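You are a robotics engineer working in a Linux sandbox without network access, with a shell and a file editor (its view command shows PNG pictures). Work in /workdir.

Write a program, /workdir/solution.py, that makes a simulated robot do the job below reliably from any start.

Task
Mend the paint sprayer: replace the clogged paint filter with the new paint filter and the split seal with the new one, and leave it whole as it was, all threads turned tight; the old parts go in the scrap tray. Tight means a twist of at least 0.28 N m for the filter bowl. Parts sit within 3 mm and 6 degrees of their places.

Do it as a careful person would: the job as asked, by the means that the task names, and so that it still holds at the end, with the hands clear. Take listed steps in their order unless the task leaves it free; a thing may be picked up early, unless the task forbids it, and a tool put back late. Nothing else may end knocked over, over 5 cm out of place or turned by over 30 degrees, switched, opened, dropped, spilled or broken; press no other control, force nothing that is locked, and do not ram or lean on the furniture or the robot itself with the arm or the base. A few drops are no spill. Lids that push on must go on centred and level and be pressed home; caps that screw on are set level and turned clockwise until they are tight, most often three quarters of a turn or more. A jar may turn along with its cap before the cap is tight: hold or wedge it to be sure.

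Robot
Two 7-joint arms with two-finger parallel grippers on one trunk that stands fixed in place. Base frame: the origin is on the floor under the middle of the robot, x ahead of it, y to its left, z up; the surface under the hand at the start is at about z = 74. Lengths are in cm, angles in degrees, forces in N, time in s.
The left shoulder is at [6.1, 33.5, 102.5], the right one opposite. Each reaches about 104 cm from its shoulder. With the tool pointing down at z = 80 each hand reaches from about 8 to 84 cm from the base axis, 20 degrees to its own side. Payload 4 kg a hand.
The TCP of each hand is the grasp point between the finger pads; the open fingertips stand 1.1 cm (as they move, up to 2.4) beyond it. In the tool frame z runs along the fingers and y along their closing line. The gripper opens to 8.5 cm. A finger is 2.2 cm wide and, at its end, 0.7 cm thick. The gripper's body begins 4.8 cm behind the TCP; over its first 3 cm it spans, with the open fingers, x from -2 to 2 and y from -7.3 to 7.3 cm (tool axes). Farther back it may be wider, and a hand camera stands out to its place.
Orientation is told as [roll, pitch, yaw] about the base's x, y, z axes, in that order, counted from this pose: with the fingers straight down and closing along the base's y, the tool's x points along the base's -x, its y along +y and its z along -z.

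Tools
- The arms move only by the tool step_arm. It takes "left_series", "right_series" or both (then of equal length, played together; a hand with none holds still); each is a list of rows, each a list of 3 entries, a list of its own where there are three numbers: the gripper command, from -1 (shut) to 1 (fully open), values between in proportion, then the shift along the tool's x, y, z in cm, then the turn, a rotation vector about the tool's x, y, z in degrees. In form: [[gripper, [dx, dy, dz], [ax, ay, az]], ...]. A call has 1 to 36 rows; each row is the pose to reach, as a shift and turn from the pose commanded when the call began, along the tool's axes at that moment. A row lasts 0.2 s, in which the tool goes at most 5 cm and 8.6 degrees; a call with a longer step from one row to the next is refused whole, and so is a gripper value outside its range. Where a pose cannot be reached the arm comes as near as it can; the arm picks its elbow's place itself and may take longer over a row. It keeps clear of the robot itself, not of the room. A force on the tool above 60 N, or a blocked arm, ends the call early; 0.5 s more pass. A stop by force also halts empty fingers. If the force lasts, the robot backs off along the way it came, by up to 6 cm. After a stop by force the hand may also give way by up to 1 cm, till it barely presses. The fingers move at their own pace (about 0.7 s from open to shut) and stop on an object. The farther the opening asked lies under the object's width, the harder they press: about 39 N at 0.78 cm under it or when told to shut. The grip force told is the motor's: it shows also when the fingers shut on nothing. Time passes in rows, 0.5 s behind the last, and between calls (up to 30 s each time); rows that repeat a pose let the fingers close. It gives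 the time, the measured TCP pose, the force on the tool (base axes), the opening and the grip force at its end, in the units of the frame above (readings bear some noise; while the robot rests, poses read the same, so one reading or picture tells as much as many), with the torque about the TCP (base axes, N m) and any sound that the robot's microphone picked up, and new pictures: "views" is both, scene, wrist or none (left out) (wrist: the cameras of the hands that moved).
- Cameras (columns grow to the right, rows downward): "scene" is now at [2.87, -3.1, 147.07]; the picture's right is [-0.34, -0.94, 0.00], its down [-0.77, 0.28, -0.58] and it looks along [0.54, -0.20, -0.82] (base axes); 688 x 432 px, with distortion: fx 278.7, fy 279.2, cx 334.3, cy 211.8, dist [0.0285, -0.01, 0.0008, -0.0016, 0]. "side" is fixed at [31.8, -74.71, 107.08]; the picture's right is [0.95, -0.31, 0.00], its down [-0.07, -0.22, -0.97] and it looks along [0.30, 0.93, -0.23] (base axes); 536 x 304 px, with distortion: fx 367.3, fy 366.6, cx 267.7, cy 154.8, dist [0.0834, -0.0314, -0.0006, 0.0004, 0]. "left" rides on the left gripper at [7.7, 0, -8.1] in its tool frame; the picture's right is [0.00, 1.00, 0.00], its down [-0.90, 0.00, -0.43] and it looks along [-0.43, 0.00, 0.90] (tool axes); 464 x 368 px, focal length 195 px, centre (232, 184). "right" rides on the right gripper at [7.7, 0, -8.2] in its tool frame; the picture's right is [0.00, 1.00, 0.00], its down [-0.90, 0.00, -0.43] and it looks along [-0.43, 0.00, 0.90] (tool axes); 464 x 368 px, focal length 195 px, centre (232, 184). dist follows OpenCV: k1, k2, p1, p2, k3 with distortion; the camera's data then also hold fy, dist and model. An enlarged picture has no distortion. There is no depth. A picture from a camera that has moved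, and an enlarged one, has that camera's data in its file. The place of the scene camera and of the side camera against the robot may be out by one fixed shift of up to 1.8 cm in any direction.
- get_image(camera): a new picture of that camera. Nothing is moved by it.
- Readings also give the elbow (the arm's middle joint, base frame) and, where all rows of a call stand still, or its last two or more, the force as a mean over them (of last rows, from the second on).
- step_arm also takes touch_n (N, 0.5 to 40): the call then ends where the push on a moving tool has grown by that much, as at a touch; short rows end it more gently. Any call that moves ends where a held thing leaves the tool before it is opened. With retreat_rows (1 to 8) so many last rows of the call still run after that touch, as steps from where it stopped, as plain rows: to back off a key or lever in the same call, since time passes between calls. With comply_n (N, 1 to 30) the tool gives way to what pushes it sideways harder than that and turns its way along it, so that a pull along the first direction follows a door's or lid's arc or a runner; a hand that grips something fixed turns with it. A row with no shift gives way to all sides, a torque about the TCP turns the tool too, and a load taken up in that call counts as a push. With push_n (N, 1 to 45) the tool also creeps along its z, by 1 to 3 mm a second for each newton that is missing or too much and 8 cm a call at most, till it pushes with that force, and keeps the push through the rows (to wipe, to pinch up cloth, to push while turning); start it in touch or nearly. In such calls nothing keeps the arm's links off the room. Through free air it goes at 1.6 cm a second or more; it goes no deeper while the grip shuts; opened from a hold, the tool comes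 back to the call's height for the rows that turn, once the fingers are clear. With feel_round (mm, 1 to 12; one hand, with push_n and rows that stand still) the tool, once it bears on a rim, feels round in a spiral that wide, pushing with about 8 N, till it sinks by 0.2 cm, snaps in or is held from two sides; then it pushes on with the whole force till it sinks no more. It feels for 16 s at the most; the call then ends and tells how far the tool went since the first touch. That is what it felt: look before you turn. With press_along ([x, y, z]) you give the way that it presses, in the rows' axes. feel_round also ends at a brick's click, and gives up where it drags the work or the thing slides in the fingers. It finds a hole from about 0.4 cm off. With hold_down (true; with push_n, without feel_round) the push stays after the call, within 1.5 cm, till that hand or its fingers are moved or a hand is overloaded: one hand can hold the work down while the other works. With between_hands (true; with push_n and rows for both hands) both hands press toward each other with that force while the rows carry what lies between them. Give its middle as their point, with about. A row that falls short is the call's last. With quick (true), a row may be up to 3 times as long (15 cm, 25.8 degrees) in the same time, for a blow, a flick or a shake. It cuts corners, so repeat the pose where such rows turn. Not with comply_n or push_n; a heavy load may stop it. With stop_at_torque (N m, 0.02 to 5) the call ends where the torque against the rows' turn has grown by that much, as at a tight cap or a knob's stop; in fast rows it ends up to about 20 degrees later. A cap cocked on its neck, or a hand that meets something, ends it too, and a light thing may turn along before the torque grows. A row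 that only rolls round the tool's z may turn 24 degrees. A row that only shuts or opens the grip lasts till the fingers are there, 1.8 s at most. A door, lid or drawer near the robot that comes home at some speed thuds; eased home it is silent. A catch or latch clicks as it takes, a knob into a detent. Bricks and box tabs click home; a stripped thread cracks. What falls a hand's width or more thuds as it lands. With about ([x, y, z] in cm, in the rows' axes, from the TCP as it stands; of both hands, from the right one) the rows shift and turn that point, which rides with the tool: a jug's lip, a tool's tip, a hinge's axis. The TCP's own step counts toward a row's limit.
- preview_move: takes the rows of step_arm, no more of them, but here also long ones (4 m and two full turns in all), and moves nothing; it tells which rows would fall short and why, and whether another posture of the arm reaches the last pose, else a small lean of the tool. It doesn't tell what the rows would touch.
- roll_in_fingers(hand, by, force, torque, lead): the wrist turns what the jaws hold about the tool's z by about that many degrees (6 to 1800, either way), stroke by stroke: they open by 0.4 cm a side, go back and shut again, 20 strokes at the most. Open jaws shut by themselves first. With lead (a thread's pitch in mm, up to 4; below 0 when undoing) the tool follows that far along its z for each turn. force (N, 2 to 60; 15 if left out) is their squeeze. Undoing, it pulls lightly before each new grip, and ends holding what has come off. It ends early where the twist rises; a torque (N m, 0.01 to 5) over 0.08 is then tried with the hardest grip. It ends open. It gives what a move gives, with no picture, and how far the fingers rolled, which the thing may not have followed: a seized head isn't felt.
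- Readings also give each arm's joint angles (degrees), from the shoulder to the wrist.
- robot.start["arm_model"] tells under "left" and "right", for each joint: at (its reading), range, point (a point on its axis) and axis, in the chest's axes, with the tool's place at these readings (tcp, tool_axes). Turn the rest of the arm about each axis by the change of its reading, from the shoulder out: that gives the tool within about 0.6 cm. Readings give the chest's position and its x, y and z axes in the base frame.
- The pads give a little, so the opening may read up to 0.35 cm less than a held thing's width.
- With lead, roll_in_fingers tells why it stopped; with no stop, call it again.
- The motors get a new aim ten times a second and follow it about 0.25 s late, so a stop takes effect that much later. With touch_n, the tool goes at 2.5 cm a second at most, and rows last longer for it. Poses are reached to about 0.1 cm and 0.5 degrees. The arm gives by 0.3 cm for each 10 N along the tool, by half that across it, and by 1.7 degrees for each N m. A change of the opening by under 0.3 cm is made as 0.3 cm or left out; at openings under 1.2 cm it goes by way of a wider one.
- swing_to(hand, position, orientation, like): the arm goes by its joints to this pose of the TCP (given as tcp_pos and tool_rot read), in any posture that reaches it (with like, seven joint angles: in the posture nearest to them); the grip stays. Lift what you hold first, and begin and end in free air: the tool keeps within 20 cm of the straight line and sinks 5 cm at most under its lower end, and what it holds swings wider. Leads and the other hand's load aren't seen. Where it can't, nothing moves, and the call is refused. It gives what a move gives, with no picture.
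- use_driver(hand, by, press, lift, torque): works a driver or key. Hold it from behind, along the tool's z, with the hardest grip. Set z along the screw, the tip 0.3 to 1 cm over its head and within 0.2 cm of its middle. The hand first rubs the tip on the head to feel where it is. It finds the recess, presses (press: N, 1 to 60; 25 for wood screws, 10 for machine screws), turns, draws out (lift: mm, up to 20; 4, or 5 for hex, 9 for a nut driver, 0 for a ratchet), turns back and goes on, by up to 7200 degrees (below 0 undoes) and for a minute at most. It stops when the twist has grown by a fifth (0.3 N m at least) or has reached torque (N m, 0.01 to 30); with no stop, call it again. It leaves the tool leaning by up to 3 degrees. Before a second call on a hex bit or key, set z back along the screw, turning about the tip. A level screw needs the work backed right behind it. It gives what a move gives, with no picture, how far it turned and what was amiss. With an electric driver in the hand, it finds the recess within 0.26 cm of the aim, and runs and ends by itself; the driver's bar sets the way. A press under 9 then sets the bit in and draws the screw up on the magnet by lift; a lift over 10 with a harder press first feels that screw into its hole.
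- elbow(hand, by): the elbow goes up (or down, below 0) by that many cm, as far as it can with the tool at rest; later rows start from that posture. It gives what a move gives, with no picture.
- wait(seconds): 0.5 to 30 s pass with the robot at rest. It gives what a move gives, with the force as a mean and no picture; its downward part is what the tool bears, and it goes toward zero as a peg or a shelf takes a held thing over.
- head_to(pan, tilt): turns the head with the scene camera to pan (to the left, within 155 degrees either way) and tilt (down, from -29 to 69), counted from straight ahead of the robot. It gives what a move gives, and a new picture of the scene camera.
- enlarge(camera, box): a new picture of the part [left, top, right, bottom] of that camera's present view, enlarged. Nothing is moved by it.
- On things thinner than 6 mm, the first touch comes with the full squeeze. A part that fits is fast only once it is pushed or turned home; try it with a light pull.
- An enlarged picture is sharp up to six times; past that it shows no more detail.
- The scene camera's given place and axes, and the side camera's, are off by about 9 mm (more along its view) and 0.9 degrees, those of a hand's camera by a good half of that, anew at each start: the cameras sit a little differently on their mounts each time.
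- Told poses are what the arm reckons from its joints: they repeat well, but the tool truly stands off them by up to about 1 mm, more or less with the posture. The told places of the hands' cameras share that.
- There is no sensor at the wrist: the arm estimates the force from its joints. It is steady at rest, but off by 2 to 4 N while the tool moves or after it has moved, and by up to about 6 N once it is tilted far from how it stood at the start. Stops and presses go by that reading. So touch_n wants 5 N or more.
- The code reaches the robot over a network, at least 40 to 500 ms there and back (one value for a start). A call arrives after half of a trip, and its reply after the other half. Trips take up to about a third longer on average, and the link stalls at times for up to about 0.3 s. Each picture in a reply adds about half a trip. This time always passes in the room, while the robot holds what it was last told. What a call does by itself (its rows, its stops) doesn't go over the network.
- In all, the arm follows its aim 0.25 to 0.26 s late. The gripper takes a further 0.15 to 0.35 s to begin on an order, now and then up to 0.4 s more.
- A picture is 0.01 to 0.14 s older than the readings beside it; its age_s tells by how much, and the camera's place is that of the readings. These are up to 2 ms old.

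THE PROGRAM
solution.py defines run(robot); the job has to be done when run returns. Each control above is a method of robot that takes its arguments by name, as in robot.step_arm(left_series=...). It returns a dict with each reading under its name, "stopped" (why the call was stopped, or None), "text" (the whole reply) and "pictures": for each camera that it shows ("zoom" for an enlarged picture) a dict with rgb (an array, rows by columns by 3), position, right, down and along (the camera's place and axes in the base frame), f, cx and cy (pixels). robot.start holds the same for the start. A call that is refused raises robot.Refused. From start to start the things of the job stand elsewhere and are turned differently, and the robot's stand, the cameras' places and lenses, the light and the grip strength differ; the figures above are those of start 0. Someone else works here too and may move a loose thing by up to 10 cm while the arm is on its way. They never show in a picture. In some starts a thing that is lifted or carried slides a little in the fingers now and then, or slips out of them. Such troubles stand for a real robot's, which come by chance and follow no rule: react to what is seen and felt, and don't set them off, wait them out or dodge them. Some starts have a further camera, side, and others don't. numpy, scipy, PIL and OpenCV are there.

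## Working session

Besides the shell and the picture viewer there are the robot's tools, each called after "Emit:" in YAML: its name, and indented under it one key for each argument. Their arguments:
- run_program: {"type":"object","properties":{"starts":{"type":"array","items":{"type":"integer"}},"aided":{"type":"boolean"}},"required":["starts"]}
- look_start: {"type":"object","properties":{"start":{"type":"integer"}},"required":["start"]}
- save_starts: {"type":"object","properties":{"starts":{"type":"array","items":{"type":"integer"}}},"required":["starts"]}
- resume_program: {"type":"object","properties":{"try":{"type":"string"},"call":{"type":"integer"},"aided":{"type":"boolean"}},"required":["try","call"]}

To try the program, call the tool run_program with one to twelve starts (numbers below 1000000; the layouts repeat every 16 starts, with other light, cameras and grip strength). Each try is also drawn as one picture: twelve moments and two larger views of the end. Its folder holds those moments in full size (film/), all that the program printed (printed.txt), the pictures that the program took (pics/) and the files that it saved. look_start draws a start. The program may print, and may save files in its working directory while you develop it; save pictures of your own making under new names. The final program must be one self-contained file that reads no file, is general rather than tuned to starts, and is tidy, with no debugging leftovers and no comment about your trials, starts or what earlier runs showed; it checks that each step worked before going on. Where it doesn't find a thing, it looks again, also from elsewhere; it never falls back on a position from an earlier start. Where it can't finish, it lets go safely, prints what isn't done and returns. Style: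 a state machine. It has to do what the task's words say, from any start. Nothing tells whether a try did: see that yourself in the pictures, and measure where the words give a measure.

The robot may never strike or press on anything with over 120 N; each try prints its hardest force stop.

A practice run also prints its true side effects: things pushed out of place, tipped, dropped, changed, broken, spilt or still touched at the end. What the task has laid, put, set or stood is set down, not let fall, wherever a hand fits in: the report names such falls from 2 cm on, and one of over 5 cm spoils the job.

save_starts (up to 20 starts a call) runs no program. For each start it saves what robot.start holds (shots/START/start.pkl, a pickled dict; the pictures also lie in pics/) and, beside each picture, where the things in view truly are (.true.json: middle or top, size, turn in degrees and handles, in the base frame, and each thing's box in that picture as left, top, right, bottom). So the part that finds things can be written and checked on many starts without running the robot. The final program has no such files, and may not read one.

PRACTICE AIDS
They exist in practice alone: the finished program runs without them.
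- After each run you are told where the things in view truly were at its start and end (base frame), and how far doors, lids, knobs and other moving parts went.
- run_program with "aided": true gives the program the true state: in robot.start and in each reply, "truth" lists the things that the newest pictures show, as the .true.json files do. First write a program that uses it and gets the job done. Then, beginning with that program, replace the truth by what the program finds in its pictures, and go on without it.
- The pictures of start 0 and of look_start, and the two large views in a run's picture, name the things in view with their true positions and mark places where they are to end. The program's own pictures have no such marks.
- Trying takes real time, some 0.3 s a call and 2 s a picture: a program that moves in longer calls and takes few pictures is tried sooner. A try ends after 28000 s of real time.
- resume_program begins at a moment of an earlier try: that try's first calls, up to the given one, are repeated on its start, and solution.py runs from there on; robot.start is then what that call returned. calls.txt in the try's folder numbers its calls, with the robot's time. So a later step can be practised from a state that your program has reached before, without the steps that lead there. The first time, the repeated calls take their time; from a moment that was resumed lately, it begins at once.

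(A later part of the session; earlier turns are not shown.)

```bash
cd /workdir && cat src/50_find.py src/52_find2.py
```

```text
# ---------------------------------------------------------------- spotting the parts

def level_map(view, image, centre, half, step):
    """The image laid out on the level of centre, with the place of each cell and whether it shows."""
    ticks = np.arange(-half, half + step / 2, step)
    places = centre + np.stack(np.meshgrid(ticks, ticks, [0.0], indexing="ij"), -1)[:, :, 0]
    pixels = view.project(places)
    return sample(image, pixels), places, view.inside(pixels)


def spot_shape(view, layer, near, half, step, zones, headings=(0,)):
    """The (place, heading)s within half of near at which a level shape stands out, the best first.

    zones(x, y) gives the shape piece by piece: a mask of its inside, then masks of what lies beside it."""
    image, places, shown = level_map(view, view.layer(layer), near, half + 3, step)
    ticks = np.arange(-28, 29) * step
    grid = np.stack(np.meshgrid(ticks, ticks, [0.0], indexing="ij"), -1)[:, :, 0]

    def mean_over(mask):
        return cv2.filter2D(image, -1, (mask / mask.sum()).astype(np.float32))

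    scores = []
    for heading in headings:
        local = grid @ turn(UP * heading)
        steps = [mean_over(inside) - np.max([mean_over(mask) for mask in beside], axis=0)
                 for inside, *beside in zones(local[..., 0], local[..., 1])]
        scores.append(np.sort(steps, axis=0)[1:5].mean(0) * shown)
    score, best = np.max(scores, axis=0), np.array(headings)[np.argmax(scores, axis=0)]
    peak = (score >= cv2.dilate(score, np.ones((21, 21)))) & (score > LEAST_CONTRAST[layer])
    order = np.argsort(-score[peak])[:4]
    return list(zip(places[peak][order], best[peak][order]))


def ring_zones(x, y):
    radius, sector = np.hypot(x, y), np.floor(np.arctan2(y, x) / np.pi * 4) % 8
    return [[(radius > low) & (radius < high) & (sector == k) for low, high in ((1.55, 2.0), (0.6, 1.2), (2.35, 2.8))]
            for k in range(8)]


def bore_zones(x, y):
    radius, sector = np.hypot(x, y), np.floor(np.arctan2(y, x) / np.pi * 4) % 8
    return [[(radius > FILTER_BORE + 0.1) & (radius < FILTER_RADIUS - 0.1) & (sector == k), radius < FILTER_BORE - 0.15]
            for k in range(8)]


def bar_zones(length, width):
    def zones(x, y):
        along, across = np.abs(x) - length / 2, np.abs(y) - width / 2
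        core, third = (along < -0.2) & (across < -0.2), np.floor(3 * x / length + 1.5)
        sides = [[core & (third == k), (third == k) & (across > 0.5) & (across < 1.2) & (y * side > 0)]
                 for k in range(3) for side in (1, -1)]
        return sides + [[core & (third == k), (across < -0.2) & (along > 0.6) & (along < 1.4) & (x * (k - 1) > 0)]
                        for k in (0, 2)]
    return zones


def spot_rings(view, name, near, half):
    """Guesses for a seal that lies level, its middle at the height of near."""
    spots = spot_shape(view, PART_LAYERS[name], near + UP * SEAL_THICKNESS / 2, half, 0.16, ring_zones)
    return [seal_at(name, at_height(place, near[2])) for place, _ in spots]


def spot_new_filter(view):
    """Guesses for the new filter, standing or lying, from the blue patches of its caps."""
    patches = [patch for patch in view.patches("blue")[:5]
               if len(patch) > 0.25 * view.scale_at(view.on_level(patch[0], BENCH_Z)) ** 2]
    guesses = []
    for patch in patches:
        middle = cv2.minEnclosingCircle(cv2.convexHull(patch.astype(np.float32))[:, 0])[0]
        top = view.on_level(middle, BENCH_Z + FILTER_LENGTH)
        guesses.append(filter_at("new filter", top - UP * (FILTER_LENGTH - FILTER_CAP) / 2))
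    for one, other in itertools.combinations(patches, 2):
        a, b = (view.on_level(patch.mean(0), BENCH_Z + FILTER_RADIUS + 0.3) for patch in (one, other))
        if abs(flat_distance(a, b) - (FILTER_LENGTH - FILTER_CAP)) < 1.2:
            guesses.append(filter_at("new filter", at_height((a + b) / 2, BENCH_Z + FILTER_RADIUS), b - a))
    return guesses


def spot_standing_bowl(view, near, half):
    """Guesses for the bowl standing on the level of near: from its round cap, and upside down from its mouth."""
    return [bowl_at(find_disc(view, near + UP * BOWL_LENGTH, rims, half, 0.25)[0] - UP * BOWL_LENGTH / 2, axis)
            for rims, axis in ((CAP_RIMS[:2], UP), (MOUTH_RIMS, -UP))]


def spot_lying_bowl(view, near, half):
    """Guesses for the bowl lying on the bench, from its pale tube."""
    spots = spot_shape(view, "pale", at_height(near, BENCH_Z + BOWL_LYING), half, 0.25,
                       bar_zones(BOWL_LENGTH - CAP_LENGTH, 2 * TUBE_RADIUS), range(0, 180, 12))
    return [max((bowl_at(place + shift * way, way) for shift in np.arange(-2.4, 4.0, 0.3)),
                key=lambda bowl: shading_of(view, bowl))
            for place, heading in spots for way in (turn(UP * heading)[:, 0], -turn(UP * heading)[:, 0])]


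def spot_leaning_bowl(view, near, half):
    """Guesses for the bowl with one end on the bench, from its outline at each lean."""
    grid, found = level_grid(half, 0.5), []
    for lean in np.radians(np.arange(15, 180, 15)):
        height = BENCH_Z + BOWL_LYING * np.sin(lean) + BOWL_LENGTH / 2 * abs(np.cos(lean))
        for out in rim(np.zeros(3), UP, 1.0, int(24 * np.sin(lean)))[1]:
            bowl = bowl_at(at_height(near, height), out * np.sin(lean) + UP * np.cos(lean))
            shifts = grid[(np.abs(unit(view.pose.p - bowl.centre - grid) @ bowl.axis) < 0.82)
                          & (cap_contrast(view, bowl, (0.9,), (3.4, 4.5, 5.6, 6.7), grid) > 0.3)]
            if len(shifts):
                scores = match_edge(view, flank_edge(view.pose.p - shifts.mean(0), bowl), shifts, 0.15)
                found.append((scores.max(), bowl.placed(bowl.centre + shifts[scores.argmax()], bowl.axis)))
    return [fit_part([view], bowl, flank_edge, [1.0, 1.0, 0.3, 10.0, 10.0], (0.9, 0.6))[0]
            for _, bowl in sorted(found, key=lambda entry: -entry[0])[:10]]


def spot_part(view, name, near, half):
    """Guesses for a part that has come to rest on the bench within half of near."""
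    if name == "new filter":
        return spot_new_filter(view)
    if name == "old filter":
        spots = spot_shape(view, "pale", at_height(near, BENCH_Z + 1.5), half, 0.25,
                           bar_zones(FILTER_LENGTH, 2 * FILTER_RADIUS), range(0, 180, 12))
        tops = spot_shape(view, "pale", at_height(near, BENCH_Z + FILTER_LENGTH), half, 0.12, bore_zones)
        return ([filter_at(name, place, turn(UP * heading)[:, 0]) for place, heading in spots]
                + [filter_at(name, top - UP * FILTER_LENGTH / 2) for top, _ in tops[:2]])
    if name == "bowl":
        return [bowl for spot in (spot_standing_bowl, spot_lying_bowl, spot_leaning_bowl)
                for bowl in spot(view, at_height(near, BENCH_Z), half)]
    return spot_rings(view, name, at_height(near, BENCH_Z + 0.6), half)


# ---------------------------------------------------------------- measuring the parts

def ring_edge(eye, seal):
    return cylinder_edge(eye, seal.centre, seal.axis, SEAL_RADIUS, SEAL_OUTLINE, side_count=1)


def caps_edge(eye, part):
    """The edges of the new filter's two coloured caps."""
    parts = []
    for end in (1, -1):
        axis = end * part.axis
        inner = part.end(end) - axis * FILTER_CAP
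        radius = FILTER_RADIUS if (eye - inner) @ axis > 0 else MESH_RADIUS
        points, tangents, out, _ = circle_edge(inner, axis, radius, 48)
        parts.append((points, tangents, 0.2 * out - axis, np.sum(unit(eye - points) * out, 1) > 0.1))
        points, tangents, out, shown = cylinder_edge(eye, part.end(end) - axis * (FILTER_CAP + FILTER_BEVEL) / 2, axis,
                                                     FILTER_RADIUS, FILTER_CAP - FILTER_BEVEL, 48, 5)
        parts.append((points, tangents, out, shown & ((points - part.end(end)) @ axis > 0.02 - FILTER_CAP)))
    return join_edges(parts)


def rod_edge(eye, part):
    """The outline of the old filter."""
    return cylinder_edge(eye, part.centre, part.axis, FILTER_RADIUS - 0.02, FILTER_LENGTH - FILTER_BEVEL, 40, 24)


def bowl_edge(eye, bowl, rims):
    """These rims of the bowl, as an eye above its cap sees them."""
    parts = []
    for radius, depth in rims:
        points, tangents, out, _ = circle_edge(bowl.end(1) - depth * bowl.axis, bowl.axis, radius, 60)
        sight = unit(eye - points)
        rise, facing = sight @ bowl.axis, np.sum(sight * out, 1)
        if depth < 1.0:
            shown = (depth == 0) | (facing + rise > 0.1)
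        else:
            shown = (facing > 0.03) & (radius + facing / rise * (depth - 1.8) > CAP_RADIUS - 0.05)
        parts.append((points, tangents, out, shown))
    return join_edges(parts)


def flank_edge(eye, bowl):
    """The edges of the bowl as an eye at its side sees them."""
    parts = []
    for radius, start, end in BOWL_STEPS:
        middle = bowl.end(1) - bowl.axis * (start + end) / 2
        parts.append(side_edges(eye, middle, bowl.axis, radius, end - start, int(3 * (end - start))))
        for sign in (1, -1) if radius > TUBE_RADIUS else ():
            points, tangents, out, _ = circle_edge(middle + sign * bowl.axis * (end - start) / 2, bowl.axis, radius, 40)
            parts.append((points, tangents, out + sign * bowl.axis, np.sum(unit(eye - points) * out, 1) > 0.2))
    return join_edges(parts)


def outline_for(part):
    return {"new filter": caps_edge, "old filter": rod_edge, "bowl": flank_edge}.get(part.name, ring_edge)


def measure_bowl(view, bowl, half, rise, tilt):
    """The bowl fitted near a guess, and the share of its rims that show.

    Its top is sought within half to the sides and rise in height; tilt is how far its axis may stray."""
    frame = frame_about(bowl.axis)

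    def bowl_of(x):
        axis = turn(frame[:, :2] @ x[3:]) @ bowl.axis
        return bowl_at(x[:3] - axis * BOWL_LENGTH / 2, axis)

    def cap_of(x, _=None):
        return bowl_edge(view.pose.p, bowl_of(x), CAP_RIMS)

    def whole_of(x, _=None):
        return bowl_edge(view.pose.p, bowl_of(x), CAP_RIMS + COLLAR_RIMS)

    numbers, spread = np.array([*bowl.end(1), 0, 0]), [half, half, rise, tilt, tilt]
    points, tangents, out, shown = cap_of(numbers)
    shifts = level_grid(half + rise, 0.08) @ frame.T
    numbers[:3] += shifts[match_edge(view, (points, tangents, out, shown & view.sees(points)), shifts, 0.06).argmax()]
    numbers, _ = fit_edges([view], "colour", cap_of, numbers, spread, (0.15, 0.1, 0.06))
    if tilt >= 1:
        leans = [np.array([*numbers[:3], *lean[:2]]) for lean in level_grid(tilt, 1.0)]
        numbers = max(leans, key=lambda x: match_edge(view, whole_of(x), np.zeros((1, 3)), 0.08)[0])
    numbers, shares = fit_edges([view], "colour", whole_of, numbers, spread, (0.12, 0.06))
    return bowl_of(numbers), shares[0]


def cap_contrast(view, bowl, cap_depths, tube_depths, shifts):
    """From the side, how much darker the cap is than the tube, with the bowl moved by each of the shifts."""
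    top, out = bowl.end(1), rim(bowl.centre, bowl.axis, 1.0, 36)[1]
    out = out[np.argsort(out @ (top - view.pose.p))[:9]]
    cap, tube = (sample(view.layer("dark"),
                        view.project(shifts[:, None, None] + [top - depth * bowl.axis + radius * out for depth in depths]))
                 for radius, depths in ((CAP_RADIUS, cap_depths), (TUBE_RADIUS, tube_depths)))
    return 1.5 * np.median(cap.min(1) - tube.max(1) - tube.std(1), axis=1)


def shading_of(view, bowl):
    """How well the shades suit the bowl: a dark cap on a pale tube, an even face, or a pale rim round its mouth."""
    def shades(end, *radii):
        points = np.concatenate([rim(bowl.end(end), bowl.axis, radius, 16)[0] for radius in radii])
        return sample(view.layer("dark"), view.project(points))[view.sees(points)]

    if bowl.axis[2] < -0.999:
        inside, edge = shades(-1, 0.8, 1.4), shades(-1, 2.42)
        return np.median(inside) - np.percentile(edge, 75) if len(inside) and len(edge) else 0
    if angle_between(view.pose.p - bowl.end(1), bowl.axis) >= 50:
        return cap_contrast(view, bowl, (0.6, 1.0, 1.4), np.arange(2.5, 7.1, 0.5), np.zeros((1, 3)))[0]
    face = shades(1, 0.6, 1.2, 1.8)
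    return 1 - 2 * np.ptp(np.percentile(face, (10, 90))) if len(face) else 0


def cracks_of(view, seal):
    """How clearly the three pale cracks of the old seal show; one of them may be hidden."""
    face = rim(seal.end(1), seal.axis, SEAL_RADIUS - 0.25, 120)[0]
    shade = sample(view.layer("pale"), view.project(face))
    ridge = shade - np.maximum(np.roll(shade, 4), np.roll(shade, -4))
    ridge = np.max([np.roll(ridge, k) for k in (-1, 0, 1)], axis=0)
    return np.sort(ridge.reshape(3, -1), axis=0)[1].max()


def fit_part(views, part, edge_of, spread, reaches):
    """A part fitted near a guess, and the share of its edges that show.

    spread is for its place (x, y, z), its lean and its swing to the side."""
    lean = unit(np.cross(UP, part.axis + [1e-6, 0, 0]))
    pivots = np.column_stack([lean, np.cross(part.axis, lean)])

    def part_of(x):
        return part.placed(x[:3], turn(pivots @ x[3:]) @ part.axis)

    numbers, shares = fit_edges(views, PART_LAYERS[part.name], lambda x, view: edge_of(view.pose.p, part_of(x)),
                                [*part.centre, 0, 0], spread, reaches)
    return part_of(numbers), shares.mean()


def measure_part(view, part, loose):
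    """The part as it shows near a guess, and the share of its edges that show.

    Unless loose, the guess's height and lean are trusted."""
    upright = part.axis[2] > 0.5
    if part.name == "bowl" and part.axis[2] < -0.999:
        mouth, score = find_disc(view, part.end(-1), MOUTH_RIMS, 0.6, 0.06)
        return part.placed(mouth - UP * BOWL_LENGTH / 2, -UP), score
    if part.name == "bowl" and angle_between(view.pose.p - part.end(1), part.axis) < 60:
        fits = [measure_bowl(view, part, 0.7, 0.1, 0.01)]
        fits += [measure_bowl(view, part.placed(part.centre + UP * rise, part.axis), 0.4, 0.25, 6.0)
                 for rise in ((-0.8, -0.4, 0.0, 0.4) if loose else ())]
        return max(fits, key=lambda fit: fit[1])
    edge_of = outline_for(part)
    if part.name == "bowl" and loose:
        part, _ = fit_part([view], part, edge_of, [1.0, 1.0, 0.05, 0.4, 10.0], (1.2, 0.8))
    reaches = (0.6, 0.3, 0.15, 0.08, 0.05)
    fits = [fit_part([view], part, edge_of, [0.6, 0.6, rise, lean, lean if upright else 8.0], reaches)
            for rise, lean in ([(0.6, 8.0), (0.6, 0.4)] if loose else [(0.05, 0.4)])]
    if part.name == "old filter" and upright:
        top, score = find_disc(view, part.end(1), ((FILTER_RADIUS, 0), (FILTER_BORE, 0)), 0.6, 0.06)
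        if score > 0.6:
            return part.placed(top - part.axis * FILTER_LENGTH / 2, part.axis), score
    return max(fits, key=lambda fit: fit[1])


# ---------------------------------------------------------------- the cameras and the fixtures

def solve_mount(views, marks, centre):
    """The camera's mount and the ring's middle, from the pixels at which the views show it."""
    def misses(x):
        for view in views:
            view.remount(x[:6])
        off = [(view.project(x[6:]) - mark) / view.scale_at(x[6:]) / 0.05 for view, mark in zip(views, marks)]
        return np.concatenate(off + [x[:6] / MOUNT_SPREAD, (x[6:] - centre) / [3.0, 3.0, 0.2]])

    fit = least_squares(misses, np.concatenate([np.zeros(6), centre]))
    return fit.x[:6], fit.x[6:], np.abs(misses(fit.x)[:2 * len(views)]).max() * 0.05


def refine_mount(views, mount, centre):
    """The same from the ring's whole outline."""
    def model(x, view):
        view.remount(x[:6])
        return ring_edge(view.pose.p, seal_at("new seal", x[6:]))

    numbers, _ = fit_edges(views, "orange", model, np.concatenate([mount, centre]),
                           np.concatenate([MOUNT_SPREAD, [1.0, 1.0, 0.1]]), (0.2, 0.1, 0.05))
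    return numbers[:6], numbers[6:]


def spot_gearboxes(view):
    """The middles and headings of the green patches that have the gearbox's size, the best first."""
    found, chosen = [], []
    for patch in itertools.chain(*(view.patches("green", cooling) for cooling in (0.0, 0.06, 0.12, -0.06))):
        middle, long, short, heading = footprint(view, patch, BENCH_Z + 10.5)
        filled = len(patch) / max(cv2.contourArea(cv2.convexHull(patch.astype(np.float32))), 1)
        if 7.0 < short and long < 19.0 and filled > 0.6 and np.hypot(*middle[:2]) < FARTHEST:
            found.append((abs(short - 9.5) + 6 * max(1 - filled, 0), middle, heading))
    for _, middle, heading in sorted(found, key=lambda entry: entry[0]):
        if all(flat_distance(middle, other) > 5.0 for other, _ in chosen):
            chosen.append((middle, heading))
    return chosen


def fit_level_box(view, layer, pose, corners, rounding, reaches):
    """A level box's pose fitted near a guess, and the share of its outline that the picture bears out."""
    def pose_of(x):
        return level_pose([x[0], x[1], pose.p[2]], x[2])

    def edge_of(x, _):
        return box_edge(view.pose.p, Box("", pose_of(x), *corners), rounding)

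    guess = [*pose.p[:2], heading_of(pose.R[:, 0])]
    numbers, shares = fit_edges([view], layer, edge_of, guess, [3.0, 3.0, 15.0], reaches)
    return pose_of(numbers), shares[0]


def find_disc(view, near, rims, half, step=0.12):
    """The middle of some level rims (radius, depth), sought within half of near, and how well they show."""
    edge = join_edges([circle_edge(near - UP * depth, UP, radius, 40) for radius, depth in rims])
    shifts = level_grid(half, step)
    scores = match_edge(view, edge, shifts, 0.6 * step)
    return near + shifts[scores.argmax()], scores.max()


def find_sprayer(view):
    """The pose of the sprayer, with its bowl on, from a view from above; or None."""
    corners = np.array(SPRAYER_BOXES["gearbox"])
    for middle, heading in spot_gearboxes(view)[:2]:
        found = []
        for quarter in range(4):
            R = turn(UP * (heading + 90 * quarter))
            guess = Pose(at_height(middle - R @ corners.mean(0), BENCH_Z), R)
            pose, share = fit_level_box(view, "green", guess, corners, GEARBOX_ROUNDING, (1.5, 0.7, 0.3))
            top, score = find_disc(view, pose.p + UP * (BOWL_HOME + BOWL_LENGTH), CAP_RIMS[:2], 1.2)
            found.append((score * (share > 0.4), pose, top))
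        _, pose, top = max(found, key=lambda entry: entry[0])
        bowl, share = measure_bowl(view, bowl_at(top - UP * BOWL_LENGTH / 2), 0.2, 0.1, 0.01)
        log('bowl share',round(share,2),bowl.end(1))
        if share > 0.58:
            swing = heading_of(pose.to_world(corners.mean(0)) - bowl.centre) - heading_of(corners.mean(0))
            return level_pose(at_height(bowl.centre, BENCH_Z), swing)
    return None


def find_block(view, ring):
    """The pose of the block on whose peg the ring lies, or None."""
    top = np.array([(x, y, BLOCK_BOX[1][2]) for x in np.arange(3.0, 8.6, 0.5) for y in (-2.3, -1.9, 1.9, 2.3)])
    poses = [level_pose(at_height(ring, BENCH_Z), heading) for heading in range(0, 360, 4)]
    pixels = view.project(np.array([pose.to_world(top) for pose in poses]))
    brightness = np.where(view.inside(pixels), sample(view.layer("colour")[..., 1], pixels), 0).mean(1)
    pose, share = fit_level_box(view, "colour", poses[brightness.argmax()], BLOCK_BOX, 0.05, (0.5, 0.2))
    return pose if share > 0.45 and flat_distance(pose.p, ring) < 0.8 else None


def spot_tray(view):
    """A rough pose of the red tray, or None."""
    for patch in view.patches("red")[:3]:
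        middle, long, short, heading = footprint(view, patch, BENCH_Z + TRAY_HEIGHT - 0.7)
        if 8.0 < short and 11.0 < long < 20.0:
            return level_pose(at_height(middle, BENCH_Z), heading)
    return None


def find_tray(view):
    guess = spot_tray(view)
    if guess is None:
        return None
    pose, share = fit_level_box(view, "red", guess, TRAY_BOX, 0.2, (1.5, 0.7, 0.3))
    return pose if share > 0.55 else None


def neck_edge(eye, foot, covered):
    """The rims of the neck; covered leaves out those under the seal."""
    parts = [circle_edge(foot + UP * height, UP, radius, 48) for radius, height in NECK_TOP_RIMS]
    for radius, height in () if covered else NECK_SIDE_RIMS:
        points, tangents, out, _ = circle_edge(foot + UP * height, UP, radius, 48)
        parts.append((points, tangents, out, out @ unit(at_height(eye - foot, 0)) > 0.1))
    return join_edges(parts)


def measure_neck(view, foot, covered, half=0.5):
    """The foot of the open neck, sought level within half of a guess, and how much of it shows."""
    points, tangents, out, shown = neck_edge(view.pose.p, foot, covered)
    shown = shown & view.sees(points)
    if shown.sum() < 40:
        return foot, 0.0
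    shifts = level_grid(half, 0.04)
    foot = foot + shifts[match_edge(view, (points, tangents, out, shown), shifts, 0.03).argmax()]
    numbers, shares = fit_edges([view], "colour", lambda x, _: neck_edge(view.pose.p, foot + [*x, 0], covered),
                                [0, 0], [0.1, 0.1], (0.06, 0.04))
    return foot + [*numbers, 0], shares[0]


def plain_room(view, centre, half, solids):
    """Places on the bench round centre, and how far plain bench shows round each.

    The bench's colour is taken from beside the solids that stand on it."""
    step = 0.4
    image, places, shown = level_map(view, view.layer("colour"), at_height(centre, BENCH_Z), half, step)
    shown &= view.sees(places)
    apart = np.min([solid.distance(places) for solid in solids], axis=0)
    sure = shown & (apart > 1.5) & (apart < 6.0)
    sure[sure] = in_sight(view.pose.p, places[sure], solids)
    if sure.sum() < 100:
        return places, np.zeros(shown.shape)
    light = image.mean(2)
    tint = image - light[..., None]
    grain = np.hypot(*np.gradient(cv2.GaussianBlur(light, (0, 0), 0.8)))
    plain = (shown & (np.linalg.norm(tint - np.median(tint[sure], axis=0), axis=2) < 0.1)
             & (np.abs(light - np.median(light[sure]) - 0.05) < 0.4) & (grain < 0.05))
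    plain = cv2.medianBlur(np.pad(plain, 2).astype(np.uint8), 3)
    room = cv2.distanceTransform(plain, cv2.DIST_L2, 5)[2:-2, 2:-2] * step
    _, patches = cv2.connectedComponents((room > 0.7).astype(np.uint8))
    return places, room * np.isin(patches, np.flatnonzero(np.bincount(patches[sure]) > 20))
```

```bash
cd /workdir && for s in 300 301 302 303; do echo "== $s"; grep -nE "places|HOVER|DROPPED|STATE|PRINT" runs/054_start$s/log.txt | cut -c1-330 | head -32; done; cat dev_log.py dev_job.py
```

```text
== 300
1:[  2    2.4   0.3] STATE survey
2:[  6   12.3   0.6] STATE calibrate
5:[ 31   69.1   2.5] STATE chart
8:[ 48  113.3   4.7] STATE decide
9:[ 48  113.3   4.7] STATE find_part
13:[ 52  122.8   6.5] STATE decide
14:[ 52  122.8   6.5] STATE take_off_bowl
15:[ 54  127.8   6.9] places [(4.3, [70.0, 25.0]), (4.5, [65.0, 25.0]), (4.8, [73.0, 26.0]), (4.8, [77.0, 25.0]), (5.0, [74.0, -2.0]), (5.7, [61.0, 25.0]), (5.9, [74.0, 1.0]), (7.0, [67.0, 28.0]), (7.0, [79.0, 28.0]), (7.4, [71.0, 29.0]), (7.4, [58.0, 25.0]), (8.5, [54.0, 24.0]), (9.4, [50.0, 23.0]), (9.9, [49.0, 16.0]), (10.4, 
21:[ 68  293.7   8.5] PRINT take_off_bowl: the left hand was stopped: stopped in row 6 (left hand): the held thing left the tool; the commanded pose is now the measured one
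22:[ 68  293.7   8.5] STATE recover
23:[ 73  307.2   8.5] STATE decide
24:[ 73  307.2   8.5] STATE find_part
28:[ 77  320.1  19.1] STATE decide
29:[ 77  320.1  19.1] STATE look_over
30:[ 79  329.2  19.3] STATE decide
31:[ 79  329.2  19.3] STATE find_part
35:[ 83  337.8  21.1] STATE decide
36:[ 83  337.8  21.1] STATE take_off_bowl
37:[ 86  346.5  21.6] places [(4.5, [64.0, 25.0]), (4.7, [77.0, 25.0]), (5.0, [71.0, 25.0]), (5.3, [67.0, 25.0]), (6.5, [60.0, 25.0]), (6.7, [73.0, 28.0]), (7.0, [79.0, 28.0]), (8.4, [56.0, 25.0]), (8.9, [52.0, 24.0]), (9.9, [49.0, 22.0]), (9.9, [53.0, -8.0]), (10.0, [49.0, 14.0]), (10.1, [48.0, -7.0]), (10.2, [48.0, 6.0]), (10.
41:[ 98  378.6  23.2] DROPPED bowl 0.93 [52.74 -8.4  86.3 ]
42:[ 98  378.6  23.2] PRINT take_off_bowl: dev drop
43:[ 98  378.6  23.2] STATE recover
44:[102  389.6  23.2] STATE decide
45:[102  389.6  23.2] STATE find_part
50:[108  408.0  34.9] STATE decide
51:[108  408.0  34.9] STATE look_over
52:[110  415.6  35.1] STATE decide
53:[110  415.6  35.1] STATE find_part
57:[114  424.2  38.4] STATE decide
58:[114  424.2  38.4] STATE find_part
62:[118  435.4  40.6] STATE decide
63:[118  435.4  40.6] STATE bring_out
== 301
1:[  2    2.7   0.4] STATE survey
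2:[  6   12.1   0.6] STATE calibrate
5:[ 31   60.3   2.4] STATE chart
8:[ 48  101.1   4.2] STATE decide
9:[ 48  101.1   4.2] STATE find_part
13:[ 53  112.2   5.7] STATE decide
14:[ 53  112.2   5.7] STATE take_off_bowl
15:[ 56  120.3   6.1] places [(4.3, [70.0, 35.0]), (4.4, [78.0, 35.0]), (4.7, [82.0, 35.0]), (4.9, [76.0, 9.0]), (5.3, [74.0, 35.0]), (5.6, [66.0, 35.0]), (5.6, [73.0, 6.0]), (7.0, [84.0, 38.0]), (7.3, [62.0, 34.0]), (8.7, [59.0, 34.0]), (9.7, [55.0, 34.0]), (10.1, [58.0, 2.0]), (10.2, [54.0, 26.0]), (10.3, [53.0, 3.0]), (10.7, 
20:[ 74  294.3   7.4] HOVER bowl [57.67  1.6  79.4 ] [0. 0. 1.] lean [0. 0.] hd -105 posture [  11.4   64.4 -113.6   11.1] risk 0.0 open 4.88
24:[ 85  313.3   9.8] STATE decide
25:[ 85  313.3   9.8] STATE scrap_filter
29:[ 99  350.7  10.8] HOVER old filter [ 59.81 -10.66  75.58] [-0.94  0.34  0.  ] lean [-15. -42.] hd -20 posture [ 30.1  49.7 -28.8  96.6] risk 12.5 open 2.36
33:[110  371.9  11.8] STATE decide
34:[110  371.9  11.8] STATE scrap_seal
37:[127  407.9  13.2] HOVER old seal [ 56.77 -14.08  75.05] [0. 0. 1.] lean [0. 0.] hd 75 posture [ 3.6 73.6 58.1 10.6] risk 2.9 open 4.01
42:[138  427.4  14.4] STATE decide
43:[138  427.4  14.4] STATE fit_seal
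46:[147  447.2  15.2] HOVER new seal [64.01  9.99 81.04] [-0.  0.  1.] lean [-10.  -6.] hd 120 posture [15.1 47.2 39.2  3. ] risk 2.1 open 4.12
52:[161  470.0  15.6] STATE decide
53:[161  470.0  15.6] STATE fit_filter
56:[177  501.3  16.1] HOVER new filter [64.01  9.99 84.4 ] [0. 0. 1.] lean [  8. -29.] hd 15 posture [21.3 41.4 92.7 53.1] risk 0.0 open 2.32
64:[192  525.2  16.8] STATE decide
65:[192  525.2  16.8] STATE put_on_bowl
69:[207  553.3  17.2] DROPPED bowl 0.33 [57.67  1.66 91.12]
70:[207  553.3  17.2] PRINT put_on_bowl: dev drop
71:[207  553.3  17.2] STATE recover
72:[211  562.1  17.2] STATE decide
73:[211  562.1  17.2] STATE find_part
96:[257  761.4 129.1] PRINT The bowl does not show anywhere.
97:[257  761.4 129.1] STATE decide
98:[257  761.4 129.1] STATE look_over
101:[260  770.9 130.1] STATE decide
== 302
1:[  2    2.6   0.3] STATE survey
2:[  6   12.5   0.6] STATE calibrate
5:[ 32   72.0   2.5] STATE chart
8:[ 47  104.0   4.2] STATE decide
9:[ 47  104.0   4.2] STATE find_part
13:[ 52  117.9   5.8] STATE decide
14:[ 52  117.9   5.8] STATE take_off_bowl
15:[ 55  126.2   6.3] places [(3.8, [73.0, 4.0]), (3.9, [78.0, 5.0]), (4.3, [69.0, 3.0]), (4.4, [72.0, 30.0]), (4.6, [67.0, 31.0]), (4.6, [75.0, 30.0]), (5.2, [63.0, 30.0]), (6.2, [79.0, 29.0]), (6.2, [78.0, 33.0]), (7.0, [60.0, 30.0]), (8.5, [56.0, 29.0]), (9.6, [53.0, 29.0]), (10.8, [49.0, 27.0]), (11.0, [49.0, 19.0]), (11.6, 
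21:[ 75  308.4   7.9] DROPPED bowl 0.73 [49.79 18.31 93.55]
22:[ 75  308.4   7.9] PRINT take_off_bowl: dev drop
23:[ 75  308.4   7.9] STATE recover
24:[ 79  318.8   8.0] STATE decide
25:[ 79  318.8   8.0] STATE find_part
50:[133  560.5 133.2] PRINT The bowl does not show anywhere.
51:[133  560.5 133.2] STATE decide
52:[133  560.5 133.2] STATE look_over
53:[136  570.5 133.5] STATE decide
54:[136  570.5 133.5] STATE find_part
58:[140  578.9 137.5] STATE decide
59:[140  578.9 137.5] STATE find_part
63:[144  590.9 139.1] STATE decide
64:[144  590.9 139.1] STATE give_up
65:[147  599.2 139.1] PRINT Not done: the clogged filter is not in the tray; the split seal is not in the tray; the new seal is not fitted; the new filter is not fitted; the bowl is not on; the bowl is not tight.
== 303
1:[  2    2.2   0.3] STATE survey
2:[  6   10.8   0.6] STATE calibrate
5:[ 32   57.0   2.5] STATE chart
8:[ 47   82.7   4.2] STATE decide
9:[ 47   82.7   4.2] STATE find_part
13:[ 52   92.3   5.6] STATE decide
14:[ 52   92.3   5.6] STATE take_off_bowl
15:[ 55   99.4   6.0] places [(4.1, [75.0, 5.0]), (4.4, [73.0, 30.0]), (4.5, [68.0, 31.0]), (4.6, [72.0, 4.0]), (4.7, [77.0, 30.0]), (5.1, [65.0, 30.0]), (5.2, [68.0, 3.0]), (6.8, [61.0, 30.0]), (7.0, [79.0, 33.0]), (8.3, [57.0, 29.0]), (9.7, [54.0, 29.0]), (10.6, [50.0, 28.0]), (11.1, [53.0, -3.0]), (11.2, [49.0, 19.0]), (11.6,
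21:[ 73  266.9   7.4] DROPPED bowl 0.35 [61.4   4.76 95.92]
22:[ 73  266.9   7.4] PRINT take_off_bowl: dev drop
23:[ 73  266.9   7.5] STATE recover
24:[ 77  276.6   7.5] STATE decide
25:[ 77  276.6   7.5] STATE find_part
30:[ 87  309.5  30.8] STATE decide
31:[ 87  309.5  30.8] STATE look_over
32:[ 89  316.3  31.0] STATE decide
33:[ 89  316.3  31.0] STATE find_part
54:[129  409.4  67.3] PRINT The old filter does not show anywhere.
55:[129  409.4  67.3] STATE decide
56:[129  409.4  67.3] STATE find_part
60:[134  422.3  69.0] STATE decide
61:[134  422.3  69.0] STATE bring_out
62:[137  429.5  69.5] places [(4.4, [72.0, 30.0]), (4.6, [68.0, 3.0]), (4.6, [75.0, 30.0]), (4.8, [67.0, 31.0]), (5.5, [63.0, 30.0]), (6.1, [78.0, 33.0]), (6.2, [79.0, 29.0]), (7.5, [60.0, 29.0]), (8.8, [56.0, 29.0]), (10.0, [53.0, 29.0]), (11.0, [49.0, 27.0]), (11.1, [53.0, -3.0]), (11.5, [49.0, 21.0]), (11.7, [48.0, -2.0]), (1
65:[147  468.7  82.5] HOVER bowl [68.16  2.6  79.4 ] [-0. -0.  1.] lean [ 42. -42.] hd -135 posture [   7.4   82.5 -123.2   71.2] risk 0.0 open 4.96
69:[157  484.0  85.0] STATE decide
70:[157  484.0  85.0] STATE scrap_seal
73:[170  510.3  89.2] HOVER old seal [ 51.69 -17.41  75.05] [0. 0. 1.] lean [0. 0.] hd 165 posture [  4.9  70.3 -37.6  10.8] risk 2.6 open 4.12
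77:[181  527.3  89.8] STATE decide
78:[181  527.3  89.8] STATE fit_seal
81:[190  551.4  91.1] HOVER new seal [58.93  4.99 81.04] [0. 0. 1.] lean [0. 0.] hd -30 posture [   7.    70.6 -108.7   10.7] risk 2.2 open 4.0
87:[204  570.1  91.5] STATE decide
88:[204  570.1  91.5] STATE fit_filter

# ================= dev only
import builtins, json, time as _time, traceback, pickle
_T0=_time.time()
np.set_printoptions(precision=2,suppress=True,linewidth=200)
def log(*a):
    with open('log.txt','a') as f: builtins.print(f'[{DEV.n:3d} {DEV.t:6.1f} {_time.process_time():5.1f}]',*a,file=f)
def print(*a):
    log('PRINT',*a); builtins.print(*a)
class DEV:
    n=0; t=0.0; truth={}; robot=None
class Tap:
    def __init__(s,robot): s._r=robot; s.start=robot.start; s.Refused=robot.Refused; s._truth(robot.start); DEV.robot=s
    def _truth(s,o):
        for x in o.get('truth') or []:
            if 'size' in x and 'centre' in x: DEV.truth[x['name']]=x
    def __getattr__(s,k):
        f=getattr(s._r,k)
        def g(**kw):
            DEV.n+=1
            o=f(**kw); DEV.t=o.get('time',DEV.t); s._truth(o)
            if k in('roll_in_fingers',) or (o.get('stopped') and 'as much as was asked' not in o['stopped']) or 'out of reach' in o['text'] or 'sound' in o['text'] or 'heard' in o['text']:
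                log(k,{a:b for a,b in kw.items() if 'series' not in a},'->',[l for l in o['text'].split('\n') if not l.startswith(('left_','right_','chest','head','time')) and 'joints allow' not in l and 'truth' not in l[:12]][:4])
            return o
        return g
_look=Arm.look
def look(self,points=None,**k):
    v=_look(self,points,**k); v.n=DEV.n
    import sys
    tag='/'.join(sys._getframe(k).f_code.co_name for k in (3,2,1))
    with open('views.jsonl','a') as f: f.write(json.dumps(dict(n=DEV.n,tag=tag,side=self.side,mount=list(self.mount),opening=self.opening,tool=[v.tool.p.tolist(),v.tool.R.tolist()],pos=v.told.p.tolist(),f=v.focal[0],
        load=None if self.load is None else [self.load.name,self.load.centre.tolist(),self.load.axis.tolist()],truth=DEV.truth))+'\n')
    return v
Arm.look=look
def _tr(n):
    k={'bowl':'filter bowl','new filter':'new paint filter','old filter':'clogged paint filter','old seal':'split seal'}.get(n,n); t=DEV.truth.get(k)
    return None if t is None else (t['centre'],t['tilt'])
_bg=Planner.best_grip
def best_grip(self,arms,part,*a):
    r=_bg(self,arms,part,*a)
    if r: log('GRIP',part.name,r[0].side,'slant',round(np.degrees(np.arctan2(r[1].axis[0],-r[1].axis[2]))),'centre',r[1].centre,'at',r[2].p,'lean',np.round(split_attitude(r[2].R)[0][:2]),'hd',round(split_attitude(r[2].R)[1]),'posture',np.round(r[0].posture(r[2]),1),'risk',round(self.risk([r[2]],body_of(2*r[1].radius+FINGER_ROOM),[r[1].name]),1),'part',r[3].centre,'truth',_tr(part.name))
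    return r
Planner.best_grip=best_grip
_ho=Worker.hover_over
def hover_over(self,arm,*a):
    r=_ho(self,arm,*a); t=arm.load.carried(r); log('HOVER',arm.load.name,t.centre,t.axis,'lean',np.round(split_attitude(r.R)[0][:2]),'hd',round(split_attitude(r.R)[1]),'posture',np.round(arm.posture(r),1),'risk',round(self.planner.risk([r],body_of(2*arm.load.radius+FINGER_ROOM)),1),'open',arm.opening); return r
Worker.hover_over=hover_over
_lo=Worker.lower
def lower(self,arm,*a):
    r=_lo(self,arm,*a); log('LOWER gap',round(r,2),'F',arm.force,'open',arm.opening); return r
Worker.lower=lower
def run(robot):
    try: Job(Tap(robot)).run()
    except Exception: log(traceback.format_exc()); raise

def _snap(job,state):
    if state in('decide','survey'): return
    for a in job.arms: a.robot=None
    r,job.robot=job.robot,None
    with open(f'snap_{DEV.n}_{state}.pkl','wb') as f: pickle.dump(_plain(job.__dict__),f)
    job.robot=r
    for a in job.arms: a.robot=r
def _plain(o,memo=None):
    memo={} if memo is None else memo
    if id(o) in memo: return memo[id(o)]
    if type(o).__name__ in('Pose','Box','Cylinder','Arm','Bench','Planner','View'):
        d=memo[id(o)]={'__cls':type(o).__name__}; d.update({k:({} if k=='layers' else _plain(v,memo)) for k,v in o.__dict__.items()}); return d
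    if isinstance(o,dict) and type(o) is dict: return {k:_plain(v,memo) for k,v in o.items()}
    if isinstance(o,(list,tuple)): return type(o)(_plain(v,memo) for v in o)
    if isinstance(o,dict): return dict(o)
    return o
def _live(o,memo):
    if isinstance(o,dict) and '__cls' in o:
        if id(o) not in memo:
            x=memo[id(o)]=object.__new__(globals()[o['__cls']]); x.__dict__.update({k:_live(v,memo) for k,v in o.items() if k!='__cls'})
        return memo[id(o)]
    if isinstance(o,dict): return {k:_live(v,memo) for k,v in o.items()}
    if isinstance(o,(list,tuple)): return type(o)(_live(v,memo) for v in o)
    return o
_go=Looker.travel
def travel(self,arm,goal):
    _go(self,arm,goal); m=arm.posture(arm.pose)
    if arm.joints[5]<15 or abs(m[2]-arm.roll)>35 or abs(arm.joints[4])>110: log('POSTURE',arm.side,arm.pose.p,arm.joints,np.round(m))
Looker.travel=travel
RESUME=None
def run(robot):
    try:
        if RESUME is None: job=Job(Tap(robot)); job.run()
        else:
            job=object.__new__(Job); job.__dict__.update(_live(pickle.loads(RESUME[0]),{})); job.robot=Tap(robot); DEV.n=RESUME[2]; job.tries=collections.Counter()
            for a in job.arms: a.robot=job.robot
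            job.run(RESUME[1])
    except Exception: log(traceback.format_exc()); raise
```

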